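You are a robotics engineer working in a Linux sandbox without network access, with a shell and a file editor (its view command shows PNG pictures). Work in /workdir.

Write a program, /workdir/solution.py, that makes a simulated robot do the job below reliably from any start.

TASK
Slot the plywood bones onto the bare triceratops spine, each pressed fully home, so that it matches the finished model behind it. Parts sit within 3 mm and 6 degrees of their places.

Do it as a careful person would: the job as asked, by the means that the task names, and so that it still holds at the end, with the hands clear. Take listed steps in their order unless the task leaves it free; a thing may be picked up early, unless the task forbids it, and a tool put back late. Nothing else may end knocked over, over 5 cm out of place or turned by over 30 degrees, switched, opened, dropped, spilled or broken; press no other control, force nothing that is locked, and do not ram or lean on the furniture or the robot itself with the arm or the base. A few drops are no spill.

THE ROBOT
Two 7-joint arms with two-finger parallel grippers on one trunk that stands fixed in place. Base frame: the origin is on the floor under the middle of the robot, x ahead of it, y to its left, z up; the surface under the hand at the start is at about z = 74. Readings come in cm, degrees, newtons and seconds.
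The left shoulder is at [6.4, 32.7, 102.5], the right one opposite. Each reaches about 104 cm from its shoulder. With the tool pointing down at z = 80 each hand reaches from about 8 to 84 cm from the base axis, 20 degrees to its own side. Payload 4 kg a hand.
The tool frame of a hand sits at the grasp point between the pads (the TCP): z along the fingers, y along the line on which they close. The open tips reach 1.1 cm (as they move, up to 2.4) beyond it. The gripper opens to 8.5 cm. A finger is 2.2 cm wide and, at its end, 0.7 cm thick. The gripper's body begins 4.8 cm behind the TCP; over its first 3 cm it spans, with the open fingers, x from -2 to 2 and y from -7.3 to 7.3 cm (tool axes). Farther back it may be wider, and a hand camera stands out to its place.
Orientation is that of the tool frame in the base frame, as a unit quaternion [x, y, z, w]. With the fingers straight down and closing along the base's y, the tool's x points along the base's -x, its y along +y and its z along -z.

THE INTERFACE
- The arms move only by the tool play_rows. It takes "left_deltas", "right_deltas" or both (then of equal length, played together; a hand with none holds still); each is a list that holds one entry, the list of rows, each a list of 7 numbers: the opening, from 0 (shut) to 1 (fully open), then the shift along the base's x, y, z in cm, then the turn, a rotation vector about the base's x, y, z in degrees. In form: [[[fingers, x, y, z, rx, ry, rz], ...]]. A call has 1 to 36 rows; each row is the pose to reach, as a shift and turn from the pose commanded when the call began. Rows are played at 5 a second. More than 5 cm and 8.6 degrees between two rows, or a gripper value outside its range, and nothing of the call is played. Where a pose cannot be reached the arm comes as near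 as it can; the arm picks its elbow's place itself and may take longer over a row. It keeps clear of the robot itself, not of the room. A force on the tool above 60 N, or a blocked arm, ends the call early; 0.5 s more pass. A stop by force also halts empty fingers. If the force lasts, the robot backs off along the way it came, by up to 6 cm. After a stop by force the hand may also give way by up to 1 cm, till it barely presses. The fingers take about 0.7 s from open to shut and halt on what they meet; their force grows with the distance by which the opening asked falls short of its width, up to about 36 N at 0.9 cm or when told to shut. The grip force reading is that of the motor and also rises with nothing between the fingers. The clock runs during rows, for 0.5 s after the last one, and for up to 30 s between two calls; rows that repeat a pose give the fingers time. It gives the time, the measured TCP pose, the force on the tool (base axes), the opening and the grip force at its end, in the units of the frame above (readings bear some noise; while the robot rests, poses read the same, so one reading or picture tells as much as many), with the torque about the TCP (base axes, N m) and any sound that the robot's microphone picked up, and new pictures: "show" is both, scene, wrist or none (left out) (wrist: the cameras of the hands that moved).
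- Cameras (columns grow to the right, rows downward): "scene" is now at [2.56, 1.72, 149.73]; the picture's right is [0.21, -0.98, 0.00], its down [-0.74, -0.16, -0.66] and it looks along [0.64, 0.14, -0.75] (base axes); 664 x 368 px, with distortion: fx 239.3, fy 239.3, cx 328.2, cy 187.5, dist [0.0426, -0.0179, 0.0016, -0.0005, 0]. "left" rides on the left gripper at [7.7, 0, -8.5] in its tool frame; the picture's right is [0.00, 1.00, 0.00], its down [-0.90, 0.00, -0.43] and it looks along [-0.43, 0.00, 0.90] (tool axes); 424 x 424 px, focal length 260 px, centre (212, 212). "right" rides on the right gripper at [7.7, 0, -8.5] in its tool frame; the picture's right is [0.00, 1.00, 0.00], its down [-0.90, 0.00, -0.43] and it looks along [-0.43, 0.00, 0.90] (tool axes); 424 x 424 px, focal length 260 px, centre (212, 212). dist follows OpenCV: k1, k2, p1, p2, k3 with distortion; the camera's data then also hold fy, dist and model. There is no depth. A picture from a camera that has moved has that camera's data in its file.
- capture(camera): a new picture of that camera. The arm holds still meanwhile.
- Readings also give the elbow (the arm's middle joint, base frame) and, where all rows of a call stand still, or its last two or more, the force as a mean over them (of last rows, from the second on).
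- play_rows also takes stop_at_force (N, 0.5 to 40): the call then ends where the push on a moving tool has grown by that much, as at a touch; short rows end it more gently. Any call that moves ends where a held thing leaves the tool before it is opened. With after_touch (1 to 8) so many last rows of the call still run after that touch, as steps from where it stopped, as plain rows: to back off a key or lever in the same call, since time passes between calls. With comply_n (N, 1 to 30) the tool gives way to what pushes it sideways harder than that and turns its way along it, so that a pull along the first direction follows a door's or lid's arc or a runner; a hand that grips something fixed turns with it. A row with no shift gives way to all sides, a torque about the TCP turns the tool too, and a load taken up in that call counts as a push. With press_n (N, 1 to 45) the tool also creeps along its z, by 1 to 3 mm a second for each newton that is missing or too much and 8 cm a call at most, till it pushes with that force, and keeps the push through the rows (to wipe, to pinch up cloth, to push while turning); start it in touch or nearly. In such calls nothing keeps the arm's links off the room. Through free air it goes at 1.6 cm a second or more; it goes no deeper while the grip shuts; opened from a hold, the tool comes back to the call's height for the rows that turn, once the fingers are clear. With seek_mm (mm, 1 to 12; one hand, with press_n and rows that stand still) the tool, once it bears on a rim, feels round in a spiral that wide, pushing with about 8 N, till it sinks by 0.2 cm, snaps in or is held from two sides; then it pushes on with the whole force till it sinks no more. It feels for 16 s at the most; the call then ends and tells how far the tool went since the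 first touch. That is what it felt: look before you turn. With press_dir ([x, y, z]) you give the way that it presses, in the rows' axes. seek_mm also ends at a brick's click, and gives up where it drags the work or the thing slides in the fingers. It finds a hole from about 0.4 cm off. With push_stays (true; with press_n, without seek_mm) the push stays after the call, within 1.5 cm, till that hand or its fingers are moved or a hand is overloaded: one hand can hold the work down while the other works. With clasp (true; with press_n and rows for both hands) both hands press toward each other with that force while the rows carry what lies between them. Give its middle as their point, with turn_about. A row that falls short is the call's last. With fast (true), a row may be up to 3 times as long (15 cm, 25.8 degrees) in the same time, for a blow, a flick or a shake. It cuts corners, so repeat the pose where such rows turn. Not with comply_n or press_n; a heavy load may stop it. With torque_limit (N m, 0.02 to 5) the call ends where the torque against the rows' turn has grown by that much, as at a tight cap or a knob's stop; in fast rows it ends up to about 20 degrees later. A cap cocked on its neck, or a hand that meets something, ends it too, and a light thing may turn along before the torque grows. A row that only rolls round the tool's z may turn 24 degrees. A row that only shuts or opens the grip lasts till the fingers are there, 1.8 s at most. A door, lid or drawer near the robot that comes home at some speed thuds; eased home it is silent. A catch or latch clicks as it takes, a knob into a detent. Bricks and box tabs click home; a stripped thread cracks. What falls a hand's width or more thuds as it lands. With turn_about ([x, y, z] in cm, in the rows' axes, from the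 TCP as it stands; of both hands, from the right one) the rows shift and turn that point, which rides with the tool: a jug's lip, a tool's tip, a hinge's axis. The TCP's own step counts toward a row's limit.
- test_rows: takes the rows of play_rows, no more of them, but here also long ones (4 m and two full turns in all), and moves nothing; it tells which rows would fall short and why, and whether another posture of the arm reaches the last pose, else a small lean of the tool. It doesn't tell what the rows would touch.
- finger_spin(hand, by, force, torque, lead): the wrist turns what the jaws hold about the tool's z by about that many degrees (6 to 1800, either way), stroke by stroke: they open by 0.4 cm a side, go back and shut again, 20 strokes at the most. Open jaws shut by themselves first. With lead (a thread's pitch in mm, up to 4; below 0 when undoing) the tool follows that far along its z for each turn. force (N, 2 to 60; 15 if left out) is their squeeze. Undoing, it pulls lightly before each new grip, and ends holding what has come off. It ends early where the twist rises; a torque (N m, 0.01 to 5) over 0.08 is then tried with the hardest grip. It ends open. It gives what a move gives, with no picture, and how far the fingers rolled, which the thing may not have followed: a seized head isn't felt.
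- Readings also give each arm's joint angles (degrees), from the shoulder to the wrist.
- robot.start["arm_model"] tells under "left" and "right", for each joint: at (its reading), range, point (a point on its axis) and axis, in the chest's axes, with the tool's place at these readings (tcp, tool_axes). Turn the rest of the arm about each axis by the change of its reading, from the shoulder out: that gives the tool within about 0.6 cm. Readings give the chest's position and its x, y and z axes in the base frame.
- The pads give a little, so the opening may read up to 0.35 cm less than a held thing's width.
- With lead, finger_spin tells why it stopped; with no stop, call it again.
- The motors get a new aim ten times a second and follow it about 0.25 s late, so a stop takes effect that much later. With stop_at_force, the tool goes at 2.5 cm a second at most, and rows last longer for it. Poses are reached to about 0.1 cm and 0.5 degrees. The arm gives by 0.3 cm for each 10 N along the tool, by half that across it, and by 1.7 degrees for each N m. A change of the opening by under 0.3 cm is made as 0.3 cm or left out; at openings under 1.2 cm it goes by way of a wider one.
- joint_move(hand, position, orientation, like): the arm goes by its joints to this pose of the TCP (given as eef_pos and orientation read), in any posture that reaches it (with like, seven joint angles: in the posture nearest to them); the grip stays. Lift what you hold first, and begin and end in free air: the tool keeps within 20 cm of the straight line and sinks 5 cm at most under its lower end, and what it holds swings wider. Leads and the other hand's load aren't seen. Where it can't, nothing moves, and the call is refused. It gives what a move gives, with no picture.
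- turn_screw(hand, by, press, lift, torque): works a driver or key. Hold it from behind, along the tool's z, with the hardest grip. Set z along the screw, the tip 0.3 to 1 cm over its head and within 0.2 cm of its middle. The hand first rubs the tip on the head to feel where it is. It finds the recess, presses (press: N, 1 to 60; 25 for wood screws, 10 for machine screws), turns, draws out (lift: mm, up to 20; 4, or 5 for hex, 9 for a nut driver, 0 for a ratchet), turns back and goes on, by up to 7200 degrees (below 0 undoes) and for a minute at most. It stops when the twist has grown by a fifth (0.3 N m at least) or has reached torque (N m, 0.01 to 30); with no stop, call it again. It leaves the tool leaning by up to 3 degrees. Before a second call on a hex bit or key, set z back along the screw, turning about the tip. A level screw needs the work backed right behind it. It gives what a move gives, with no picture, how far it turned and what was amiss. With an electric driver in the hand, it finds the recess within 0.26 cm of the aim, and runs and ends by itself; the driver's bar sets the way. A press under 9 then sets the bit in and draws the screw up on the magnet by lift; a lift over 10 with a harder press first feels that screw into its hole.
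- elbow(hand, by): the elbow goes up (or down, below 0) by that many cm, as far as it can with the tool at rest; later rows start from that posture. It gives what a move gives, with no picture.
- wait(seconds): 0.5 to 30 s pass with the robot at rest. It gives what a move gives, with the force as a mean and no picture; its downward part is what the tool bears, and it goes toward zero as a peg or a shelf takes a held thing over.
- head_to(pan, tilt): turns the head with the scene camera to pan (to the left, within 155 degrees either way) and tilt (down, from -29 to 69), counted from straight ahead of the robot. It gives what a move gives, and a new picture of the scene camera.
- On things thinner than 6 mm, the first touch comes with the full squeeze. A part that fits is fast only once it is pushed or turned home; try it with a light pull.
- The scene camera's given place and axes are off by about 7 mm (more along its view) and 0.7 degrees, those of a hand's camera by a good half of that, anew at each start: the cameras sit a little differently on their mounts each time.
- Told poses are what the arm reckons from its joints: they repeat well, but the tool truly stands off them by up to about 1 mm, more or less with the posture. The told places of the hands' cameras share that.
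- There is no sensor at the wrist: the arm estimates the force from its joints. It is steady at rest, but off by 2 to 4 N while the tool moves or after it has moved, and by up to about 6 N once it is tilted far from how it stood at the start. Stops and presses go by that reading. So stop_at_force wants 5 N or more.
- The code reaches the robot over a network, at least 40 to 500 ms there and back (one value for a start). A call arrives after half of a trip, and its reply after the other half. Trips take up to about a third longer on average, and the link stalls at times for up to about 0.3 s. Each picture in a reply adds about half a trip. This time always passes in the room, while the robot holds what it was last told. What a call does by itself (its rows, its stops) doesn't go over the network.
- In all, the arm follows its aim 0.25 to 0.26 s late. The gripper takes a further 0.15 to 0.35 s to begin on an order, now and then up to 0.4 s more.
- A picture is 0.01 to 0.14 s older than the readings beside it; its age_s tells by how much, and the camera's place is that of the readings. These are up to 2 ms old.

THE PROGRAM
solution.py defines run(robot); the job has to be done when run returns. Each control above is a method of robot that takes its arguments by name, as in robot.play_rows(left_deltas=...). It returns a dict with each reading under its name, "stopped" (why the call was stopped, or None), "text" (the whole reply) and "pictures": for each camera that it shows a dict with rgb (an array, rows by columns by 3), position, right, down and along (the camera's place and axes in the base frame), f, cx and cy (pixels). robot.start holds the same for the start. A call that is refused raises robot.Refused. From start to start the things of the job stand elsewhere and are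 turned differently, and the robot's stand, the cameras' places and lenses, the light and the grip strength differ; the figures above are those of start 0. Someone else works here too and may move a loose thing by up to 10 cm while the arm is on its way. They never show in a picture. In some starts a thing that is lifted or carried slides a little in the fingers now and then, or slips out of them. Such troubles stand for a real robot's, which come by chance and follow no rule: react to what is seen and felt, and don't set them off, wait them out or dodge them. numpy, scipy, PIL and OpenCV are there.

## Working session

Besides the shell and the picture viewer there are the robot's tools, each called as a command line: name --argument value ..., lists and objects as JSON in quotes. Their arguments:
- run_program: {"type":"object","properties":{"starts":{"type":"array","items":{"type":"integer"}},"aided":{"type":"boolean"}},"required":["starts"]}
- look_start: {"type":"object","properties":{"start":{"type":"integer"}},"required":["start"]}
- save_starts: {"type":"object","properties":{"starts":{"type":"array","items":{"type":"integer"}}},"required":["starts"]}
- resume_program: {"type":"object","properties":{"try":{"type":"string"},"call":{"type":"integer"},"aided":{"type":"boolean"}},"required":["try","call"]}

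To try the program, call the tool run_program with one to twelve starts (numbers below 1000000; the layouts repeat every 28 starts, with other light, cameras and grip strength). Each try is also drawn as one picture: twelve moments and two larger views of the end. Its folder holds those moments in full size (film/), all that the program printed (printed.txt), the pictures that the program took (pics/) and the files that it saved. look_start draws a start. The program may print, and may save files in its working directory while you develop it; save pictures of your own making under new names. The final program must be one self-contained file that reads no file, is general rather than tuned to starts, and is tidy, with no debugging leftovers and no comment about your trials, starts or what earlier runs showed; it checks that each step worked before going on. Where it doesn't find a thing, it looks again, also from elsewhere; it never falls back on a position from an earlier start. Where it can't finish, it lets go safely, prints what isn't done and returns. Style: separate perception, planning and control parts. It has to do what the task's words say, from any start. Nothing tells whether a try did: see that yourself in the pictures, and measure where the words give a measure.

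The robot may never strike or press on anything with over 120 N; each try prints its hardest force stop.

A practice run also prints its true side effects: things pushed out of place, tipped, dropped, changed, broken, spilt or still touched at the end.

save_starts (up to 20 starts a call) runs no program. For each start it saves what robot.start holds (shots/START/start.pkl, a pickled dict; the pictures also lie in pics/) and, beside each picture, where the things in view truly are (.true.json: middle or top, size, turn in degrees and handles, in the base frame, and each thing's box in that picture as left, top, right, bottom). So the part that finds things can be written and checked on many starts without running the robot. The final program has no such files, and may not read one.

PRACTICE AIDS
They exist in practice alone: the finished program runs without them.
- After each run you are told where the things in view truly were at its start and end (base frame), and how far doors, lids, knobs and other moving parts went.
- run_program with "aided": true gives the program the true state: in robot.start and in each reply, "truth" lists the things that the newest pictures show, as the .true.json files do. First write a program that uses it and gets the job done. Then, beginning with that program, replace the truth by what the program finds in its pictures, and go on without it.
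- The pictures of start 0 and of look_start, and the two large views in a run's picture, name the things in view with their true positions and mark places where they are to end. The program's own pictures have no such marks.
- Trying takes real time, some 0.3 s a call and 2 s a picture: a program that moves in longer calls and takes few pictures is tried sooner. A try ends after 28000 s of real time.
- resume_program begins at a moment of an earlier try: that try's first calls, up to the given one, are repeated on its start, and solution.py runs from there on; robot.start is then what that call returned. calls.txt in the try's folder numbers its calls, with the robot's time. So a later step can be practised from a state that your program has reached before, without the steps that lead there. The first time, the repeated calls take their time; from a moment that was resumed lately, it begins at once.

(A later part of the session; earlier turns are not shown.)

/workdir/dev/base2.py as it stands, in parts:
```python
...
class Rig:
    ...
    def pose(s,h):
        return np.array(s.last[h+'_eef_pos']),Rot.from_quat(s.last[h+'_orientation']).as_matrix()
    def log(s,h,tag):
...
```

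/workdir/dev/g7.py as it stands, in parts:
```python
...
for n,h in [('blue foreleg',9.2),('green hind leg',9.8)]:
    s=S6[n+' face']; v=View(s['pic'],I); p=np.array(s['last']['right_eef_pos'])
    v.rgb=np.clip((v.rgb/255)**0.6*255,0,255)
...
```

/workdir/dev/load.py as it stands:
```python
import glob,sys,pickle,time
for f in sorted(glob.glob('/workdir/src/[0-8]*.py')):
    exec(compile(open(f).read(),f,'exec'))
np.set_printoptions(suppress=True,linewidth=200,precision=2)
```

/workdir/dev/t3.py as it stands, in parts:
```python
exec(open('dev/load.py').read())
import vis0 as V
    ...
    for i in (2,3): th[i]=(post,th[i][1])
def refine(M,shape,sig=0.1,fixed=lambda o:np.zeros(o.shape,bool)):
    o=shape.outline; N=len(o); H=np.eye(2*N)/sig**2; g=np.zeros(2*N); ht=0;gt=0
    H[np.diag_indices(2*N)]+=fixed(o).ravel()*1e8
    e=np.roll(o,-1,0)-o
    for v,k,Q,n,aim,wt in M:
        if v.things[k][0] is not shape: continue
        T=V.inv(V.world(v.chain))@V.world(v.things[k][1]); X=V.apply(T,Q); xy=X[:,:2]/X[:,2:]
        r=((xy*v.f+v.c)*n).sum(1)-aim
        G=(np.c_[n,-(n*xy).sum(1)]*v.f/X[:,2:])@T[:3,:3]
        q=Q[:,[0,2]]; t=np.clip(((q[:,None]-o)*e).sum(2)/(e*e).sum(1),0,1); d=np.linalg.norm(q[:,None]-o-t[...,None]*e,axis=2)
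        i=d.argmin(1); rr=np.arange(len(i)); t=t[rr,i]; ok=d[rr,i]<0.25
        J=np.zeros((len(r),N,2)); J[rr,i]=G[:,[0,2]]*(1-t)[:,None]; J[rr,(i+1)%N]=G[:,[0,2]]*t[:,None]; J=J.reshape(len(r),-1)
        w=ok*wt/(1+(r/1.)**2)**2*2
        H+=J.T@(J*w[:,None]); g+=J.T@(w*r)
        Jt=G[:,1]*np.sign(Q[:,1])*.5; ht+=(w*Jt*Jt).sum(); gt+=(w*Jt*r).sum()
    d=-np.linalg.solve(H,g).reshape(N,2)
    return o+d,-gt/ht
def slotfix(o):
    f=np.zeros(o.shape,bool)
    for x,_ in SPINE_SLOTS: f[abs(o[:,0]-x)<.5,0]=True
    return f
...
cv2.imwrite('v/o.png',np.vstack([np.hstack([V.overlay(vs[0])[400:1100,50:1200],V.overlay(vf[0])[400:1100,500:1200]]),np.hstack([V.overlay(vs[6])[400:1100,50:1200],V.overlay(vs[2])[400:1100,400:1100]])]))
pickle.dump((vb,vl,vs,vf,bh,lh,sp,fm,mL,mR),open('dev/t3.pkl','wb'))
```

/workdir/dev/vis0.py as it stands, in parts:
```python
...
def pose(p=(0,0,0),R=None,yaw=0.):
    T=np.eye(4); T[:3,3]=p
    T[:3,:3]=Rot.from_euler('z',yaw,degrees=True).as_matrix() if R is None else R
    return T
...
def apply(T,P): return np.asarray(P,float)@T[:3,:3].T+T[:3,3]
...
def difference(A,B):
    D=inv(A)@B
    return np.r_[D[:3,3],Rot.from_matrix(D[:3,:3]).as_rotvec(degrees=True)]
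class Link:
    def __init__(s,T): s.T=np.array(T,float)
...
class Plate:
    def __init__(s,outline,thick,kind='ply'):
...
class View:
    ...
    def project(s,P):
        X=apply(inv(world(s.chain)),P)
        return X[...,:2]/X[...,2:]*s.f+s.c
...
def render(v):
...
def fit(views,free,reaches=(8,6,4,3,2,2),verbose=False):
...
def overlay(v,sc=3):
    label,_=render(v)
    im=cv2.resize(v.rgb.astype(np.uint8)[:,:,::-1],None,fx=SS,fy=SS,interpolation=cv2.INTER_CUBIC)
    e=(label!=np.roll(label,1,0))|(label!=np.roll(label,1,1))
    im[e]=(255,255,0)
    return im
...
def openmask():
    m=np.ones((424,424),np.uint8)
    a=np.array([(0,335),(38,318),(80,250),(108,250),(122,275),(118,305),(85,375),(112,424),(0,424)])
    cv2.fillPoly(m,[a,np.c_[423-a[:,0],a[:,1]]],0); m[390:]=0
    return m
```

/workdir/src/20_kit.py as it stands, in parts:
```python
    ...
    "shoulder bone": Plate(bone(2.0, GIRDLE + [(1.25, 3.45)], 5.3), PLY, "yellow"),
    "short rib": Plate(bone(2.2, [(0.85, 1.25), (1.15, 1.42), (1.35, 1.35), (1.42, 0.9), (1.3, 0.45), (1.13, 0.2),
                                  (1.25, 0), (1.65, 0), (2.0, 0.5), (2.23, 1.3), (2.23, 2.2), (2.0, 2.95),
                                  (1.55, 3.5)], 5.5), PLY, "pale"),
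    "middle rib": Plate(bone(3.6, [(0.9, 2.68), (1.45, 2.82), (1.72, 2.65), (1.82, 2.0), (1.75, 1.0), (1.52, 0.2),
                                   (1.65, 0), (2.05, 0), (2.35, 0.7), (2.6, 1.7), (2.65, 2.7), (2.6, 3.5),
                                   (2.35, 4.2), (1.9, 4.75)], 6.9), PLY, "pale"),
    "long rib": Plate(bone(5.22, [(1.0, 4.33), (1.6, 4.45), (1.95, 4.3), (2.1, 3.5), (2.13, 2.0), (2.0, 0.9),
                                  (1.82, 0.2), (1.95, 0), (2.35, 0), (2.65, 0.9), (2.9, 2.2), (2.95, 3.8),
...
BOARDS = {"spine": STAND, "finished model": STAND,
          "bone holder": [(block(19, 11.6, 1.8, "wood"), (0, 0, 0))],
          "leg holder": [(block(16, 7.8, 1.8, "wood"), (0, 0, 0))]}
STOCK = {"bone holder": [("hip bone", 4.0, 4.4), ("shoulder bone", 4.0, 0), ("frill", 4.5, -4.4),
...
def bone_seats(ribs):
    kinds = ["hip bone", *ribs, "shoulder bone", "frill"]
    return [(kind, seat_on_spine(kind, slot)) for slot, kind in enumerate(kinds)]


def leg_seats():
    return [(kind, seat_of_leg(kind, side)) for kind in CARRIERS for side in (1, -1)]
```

View /workdir/v/o.png

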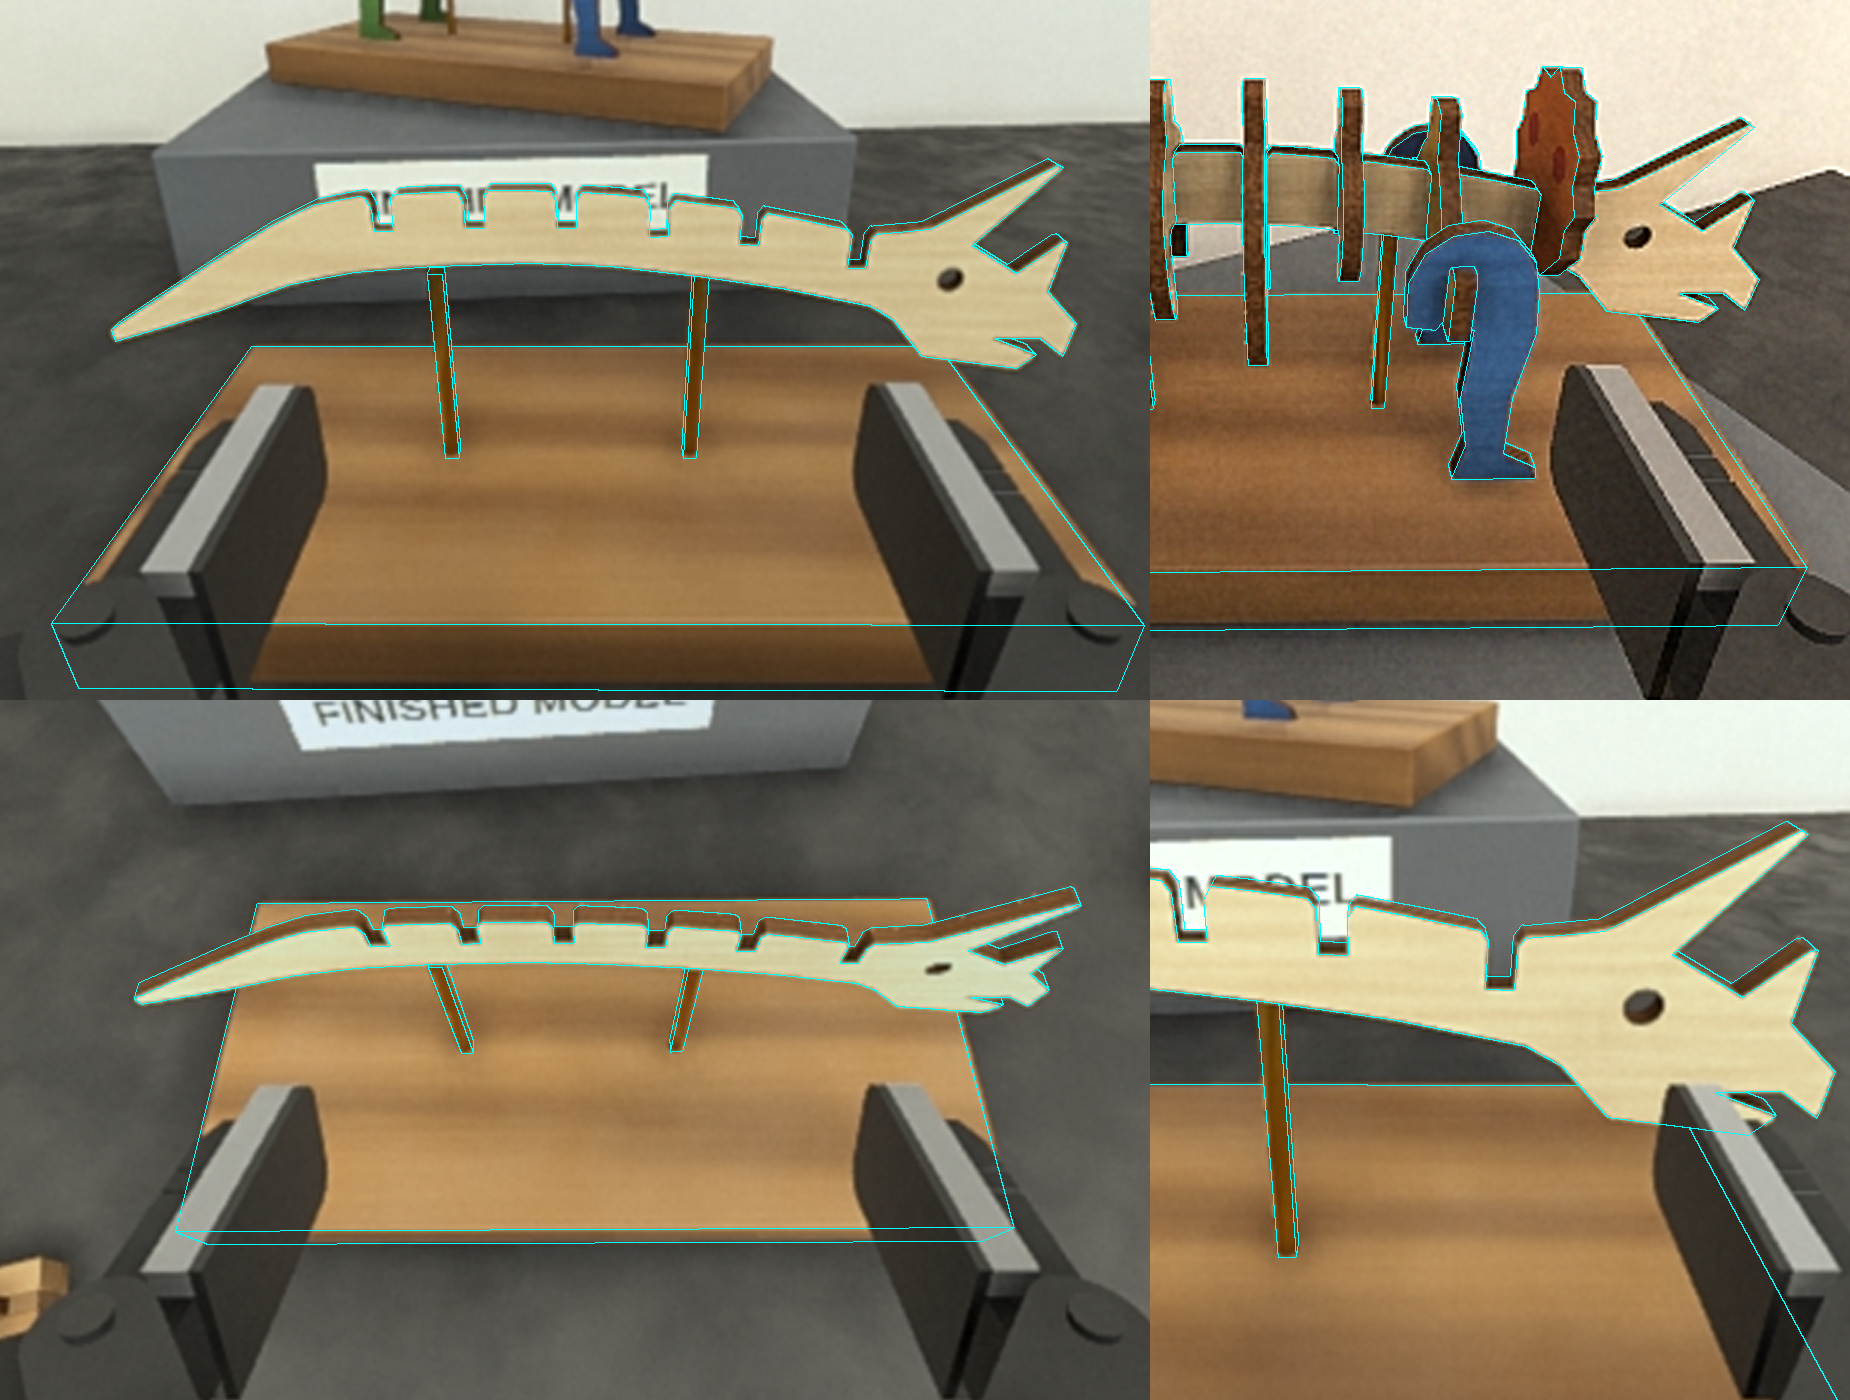

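```bash
cd /workdir; cat > dev/t4.py <<'EOF'
exec(open('dev/load.py').read())
import vis0 as V
src=open('dev/t3.py').read(); exec(src[src.index('def refine'):src.index('def slotfix')])
vb,vl,vs,vf,bh,lh,sp,fm,mL,mR=pickle.load(open('dev/t3.pkl','rb'))
P={k:V.Plate(p.outline,.6) for k,p in SHAPES.items()}
def swap(th,kinds,n0):
    for i,k in enumerate(kinds): th[n0+i]=(P[k],th[n0+i][1])
    return [th[n0+i][1][1] for i in range(len(kinds))]
lb=swap(vb[0].things,[k for k,_,_ in STOCK['bone holder']],1); ll=swap(vl[0].things,[k for k,_,_ in STOCK['leg holder']],1)
kf=[k for k,_ in bone_seats(['middle rib','long rib','short rib'])+leg_seats()]
lf=swap(vf[0].things,kf,4)
faces=[]
for r in ('006','007'):
    for s in pickle.load(open(f'runs/{r}_start12/shots.pkl','rb')):
        if s['tag'].endswith('face'):
            k=[k for k in P if s['tag'][:-5].endswith(k)][0]; o='right' if s['hand']=='left' else 'left'
            T=pose(s['last'][o+'_eef_pos'],Rotation.from_quat(s['last'][o+'_orientation']).as_matrix())
            v=V.View(s['pic'],V.Link(np.eye(4))); v.mask=V.openmask()
            tip=V.apply(T,[[-1.3,0,2.6],[1.3,0,2.6],[1.3,0,-5],[-1.3,0,-5]])
            best=None
            for fl in (0,180):
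                L=V.Link(T@pose((0,0,.9),np.diag([1,-1,-1.]))@pose(yaw=fl)@pose((0,0,-SHAPES[k].high[2])))
                v.things=[(P[k],[L])]
                M=V.fit([v],{L:[.5,.2,.5,.5,3,.5]},(10,8,6,4,3,2)); sc=M[0][5].sum()
                if best is None or sc>best[0]: best=(sc,L)
            v.things=[(P[k],[best[1]])]
            c=V.apply(best[1].T,[[x,y,SHAPES[k].high[2]-1.65+z] for x in(-1.3,1.3) for y in(-1.5,1.5) for z in(0,8)])
            cv2.fillConvexPoly(v.mask,cv2.convexHull(v.project(c).astype(np.int32)),0)
            faces.append((v,best[1]))
for it in range(3):
    M=[]
    for vv,h,ls in ((vb,bh,lb),(vl,lh,ll),(vf,fm,lf)):
        fr={h:[.5,.5,.2,.02,.02,1]}
        for v in vv: fr[v.link]=[.04]*3+[.07]*3
        if vv is vf:
            for l in ls: fr[l]=[.01,.01,.05,.01,.01,.01]
        M+=V.fit(vv,fr,(2,2),verbose=True)
        if vv is not vf:
            for l,(k,x,y) in zip(ls,STOCK['bone holder' if vv is vb else 'leg holder']): l.T=pose((x,y,.7))
            M=M[:-sum(1 for m in M if m[0] in vv)]+V.fit(vv,fr,(2,))
        else:
            for l in ls: l.T[:3,:3]=np.round(l.T[:3,:3]); l.T[:2,3]=l.T[:2,3]
    for v,L in faces: M+=V.fit([v],{L:[.2,.2,.2,.3,1,.3]},(2,2))*3
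    for k,p in P.items():
        o,dt=refine(M,p,.05)
        if 'leg' not in k:
            m=p.outline*[-1,1]; j=np.linalg.norm(m[:,None]-p.outline,axis=2).argmin(1); o=(o+o[j]*[-1,1])/2
        p.__init__(o,.6)
for k,p in P.items():
    o=p.outline
    if 'leg' not in k: o=o[o[:,0]>-.01]
    print(k,[tuple(q) for q in o.round(2).tolist()])
for k,l in zip(kf,lf): print(k,V.difference(np.eye(4),l.T)[:3])
print(fm.T[2,3])
ims=[]
for v,L in faces:
    c=(v.project(V.apply(L.T,[0,0,4]))*3).astype(int); ims.append(V.overlay(v)[c[1]-220:c[1]+220,c[0]-220:c[0]+220])
cv2.imwrite('v/o.png',np.vstack([np.hstack(ims[:4]),np.hstack(ims[4:])]))
# colours
names={id(p):k for k,p in P.items()}
for v in vb[:2]+vb[3:4]+vl[:2]+vs[:2]+vs[6:]+vf[:2]+[f[0] for f in faces]:
    lab=V.render(v)[0][1::3,1::3]; out=[]
    def ch(m):
        m=cv2.erode((m&(v.mask>0)).astype(np.uint8),np.ones((3,3)))>0
        if m.sum()<15: return None
        c=np.median(v.rgb[m],0); return c
    for i,(sh,_) in enumerate(v.things):
        for nm,l in (('top',3),) if sh.kind=='board' else (('face',5),('rim',1)):
            c=ch(lab==5*i+l)
            if c is not None: out.append(f"{names.get(id(sh),'')[:5]}.{nm}{c.astype(int).tolist()}")
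    print(getattr(v,'tag','face'),'bg',ch(lab==0),' '.join(out[:9]))
EOF
time python3 dev/t4.py
```

```text
2 24578 0.87 0.221
2 24560 0.87 0.215
2 7637 0.98 0.212
2 7648 0.98 0.193
2 15308 0.86 0.24
2 15228 0.86 0.233
2 24704 0.87 0.185
2 24689 0.87 0.189
2 7633 0.98 0.196
2 7615 0.98 0.194
2 15208 0.87 0.209
2 15234 0.87 0.208
2 24734 0.87 0.186
2 24725 0.87 0.188
2 7644 0.98 0.182
2 7619 0.98 0.181
2 15245 0.87 0.197
2 15241 0.87 0.199
hip bone [(0.0, 2.07), (0.37, 2.05), (0.34, 1.17), (0.47, 0.93), (1.23, 0.94), (2.21, 0.03), (4.5, 0.03), (4.5, 1.71), (4.45, 2.04), (3.92, 1.98), (3.85, 1.66), (3.83, 0.97), (3.19, 0.97), (3.17, 1.7), (3.06, 2.0), (2.59, 1.99), (1.89, 3.43), (0.78, 3.7), (0.68, 5.13), (0.0, 5.31)]
shoulder bone [(0.0, 2.07), (0.35, 2.07), (0.33, 1.21), (0.44, 0.91), (1.24, 0.92), (2.22, 0.02), (4.49, 0.03), (4.51, 1.8), (4.46, 2.02), (3.95, 2.0), (3.84, 1.72), (3.83, 0.99), (3.18, 1.01), (3.18, 1.74), (3.05, 2.01), (2.62, 1.99), (1.26, 3.45), (0.79, 3.69), (0.69, 5.12), (0.0, 5.31)]
short rib [(0.0, 2.22), (0.32, 2.25), (0.32, 1.47), (0.47, 1.2), (0.85, 1.29), (1.16, 1.53), (1.41, 1.36), (1.45, 0.89), (1.32, 0.44), (1.1, 0.18), (1.21, 0.0), (1.67, 0.01), (2.02, 0.5), (2.26, 1.26), (2.23, 2.2), (2.01, 2.91), (1.51, 3.46), (0.78, 3.93), (0.7, 5.3), (0.0, 5.51)]
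middle rib [(0.0, 3.65), (0.34, 3.66), (0.32, 2.86), (0.5, 2.58), (0.88, 2.72), (1.46, 2.93), (1.72, 2.72), (1.86, 1.97), (1.8, 0.99), (1.52, 0.16), (1.62, 0.01), (2.08, 0.0), (2.35, 0.7), (2.62, 1.65), (2.66, 2.7), (2.6, 3.5), (2.36, 4.22), (1.93, 4.67), (0.78, 5.34), (0.69, 6.72), (0.0, 6.91)]
long rib [(0.0, 5.26), (0.33, 5.28), (0.32, 4.45), (0.51, 4.19), (0.99, 4.36), (1.62, 4.53), (1.94, 4.31), (2.12, 3.5), (2.15, 1.99), (2.02, 0.87), (1.81, 0.18), (1.92, 0.02), (2.38, 0.03), (2.64, 0.9), (2.89, 2.18), (2.97, 3.77), (2.89, 4.93), (2.61, 5.76), (2.19, 6.22), (0.79, 6.93), (0.7, 8.33), (0.0, 8.52)]
frill [(0.0, 1.16), (0.36, 1.13), (0.33, 0.27), (0.46, 0.02), (1.38, 0.01), (2.58, 1.28), (2.49, 2.18), (2.98, 2.9), (2.5, 3.61), (2.59, 4.5), (1.82, 4.87), (1.51, 5.66), (0.67, 5.61), (0.0, 6.08)]
foreleg [(-2.25, 6.09), (-1.43, 5.96), (-1.27, 6.23), (-1.27, 7.19), (-0.61, 7.21), (-0.59, 6.22), (-0.52, 6.01), (-0.29, 5.97), (-0.43, 3.31), (-0.06, 1.32), (-0.34, -0.0), (2.27, -0.01), (2.16, 0.51), (1.1, 1.01), (1.04, 3.38), (1.44, 5.76), (1.25, 7.24), (1.03, 8.18), (0.5, 8.87), (-0.36, 9.15), (-1.22, 9.04), (-1.91, 8.53), (-2.29, 7.71)]
hind leg [(2.35, 6.41), (2.45, 7.88), (2.17, 8.83), (1.44, 9.48), (0.32, 9.82), (-0.88, 9.6), (-1.65, 9.05), (-2.08, 8.13), (-2.34, 6.26), (-1.95, 3.53), (-2.35, 1.04), (-2.49, -0.09), (0.39, -0.08), (0.36, 0.33), (-0.91, 0.86), (-0.3, 3.62), (0.33, 6.36), (0.45, 6.35), (0.55, 6.62), (0.53, 7.67), (1.23, 7.67), (1.21, 6.58), (1.35, 6.31)]
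hip bone [-7.04 -0.02  9.52]
middle rib [-4.23 -0.01  8.02]
long rib [-1.42  0.01  6.41]
short rib [1.38 0.01 9.13]
shoulder bone [4.19 0.   9.02]
frill [7.6  0.   9.13]
hind leg [-7.91  3.5   2.93]
hind leg [-7.89 -3.53  2.94]
foreleg [5.14 3.51 2.89]
foreleg [ 5.16 -3.51  2.89]
82.96334337763405
b0 bg [142. 130. 116.] .top[241, 182, 117] hip b.face[156, 94, 52] hip b.rim[159, 105, 63] shoul.face[233, 174, 57] shoul.rim[167, 107, 61] frill.face[255, 186, 118] frill.rim[180, 114, 64] long .face[255, 254, 221] long .rim[157, 101, 58]
b1 bg [113. 103.  92.] .top[208, 151, 94] hip b.face[128, 75, 41] hip b.rim[129, 80, 47] shoul.face[190, 139, 40] shoul.rim[128, 80, 45] frill.face[236, 146, 73] frill.rim[141, 86, 47] long .face[237, 218, 167] long .rim[127, 81, 45]
b3 bg [140. 128. 115.] .top[241, 183, 125] hip b.face[138, 90, 59] hip b.rim[172, 115, 74] shoul.face[168, 118, 40] shoul.rim[173, 116, 75] frill.face[187, 91, 36] frill.rim[182, 121, 76] long .face[239, 206, 150] long .rim[170, 111, 69]
l0 bg [137. 136. 126.] .top[231, 192, 132] hind .face[142, 202, 103] hind .rim[165, 119, 71] hind .face[146, 206, 106] hind .rim[171, 123, 75] forel.face[110, 177, 246] forel.rim[173, 122, 74] forel.face[109, 174, 242] forel.rim[171, 120, 74]
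l1 bg [131. 129. 119.] .top[239, 193, 127] hind .face[131, 188, 95] hind .rim[153, 116, 70] hind .face[140, 199, 101] hind .rim[153, 114, 67] forel.face[100, 169, 242] forel.rim[161, 116, 74] forel.face[100, 168, 240] forel.rim[168, 120, 75]
s0 bg [219. 223. 209.] .top[151, 112, 69] .face[210, 193, 147] .rim[91, 64, 40] .face[103, 59, 11] .face[96, 56, 7]
s1 bg [231. 239. 227.] .top[154, 115, 71] .face[224, 212, 164] .rim[79, 55, 33] .face[109, 65, 8] .face[95, 61, 12] .rim[96, 61, 20]
s6 bg [95. 94. 84.] .top[175, 134, 85] .face[214, 213, 170] .rim[121, 82, 48] .face[126, 72, 15] .face[122, 71, 17]
f0 bg [246. 235. 216.] .top[131, 89, 54] .face[172, 145, 105] .rim[72, 42, 20] .face[83, 48, 5] .face[95, 55, 9] hip b.face[87, 54, 31] hip b.rim[88, 54, 29] middl.face[153, 127, 92] middl.rim[91, 55, 28]
f3 bg [235. 220. 198.] .top[117, 80, 49] .face[165, 139, 99] .rim[67, 38, 18] .face[82, 47, 4] .face[88, 53, 11] .rim[98, 64, 28] hip b.face[90, 63, 43] hip b.rim[78, 49, 26] middl.face[67, 52, 33]
face bg [120. 103.  88.] hip b.face[99, 61, 33]
face bg [91. 79. 69.] shoul.face[124, 93, 26]
face bg [96. 83. 71.] middl.face[132, 114, 82]
face bg [86. 72. 62.] long .face[115, 99, 71]
face bg [79. 66. 57.] short.face[105, 90, 64]
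face bg [88. 76. 66.] frill.face[113, 56, 20]
face bg [132. 124. 112.] forel.face[55, 90, 132]
face bg [107. 100.  91.] hind .face[68, 99, 48]
real	0m25.995s
user	0m28.917s
sys	0m0.757s
```

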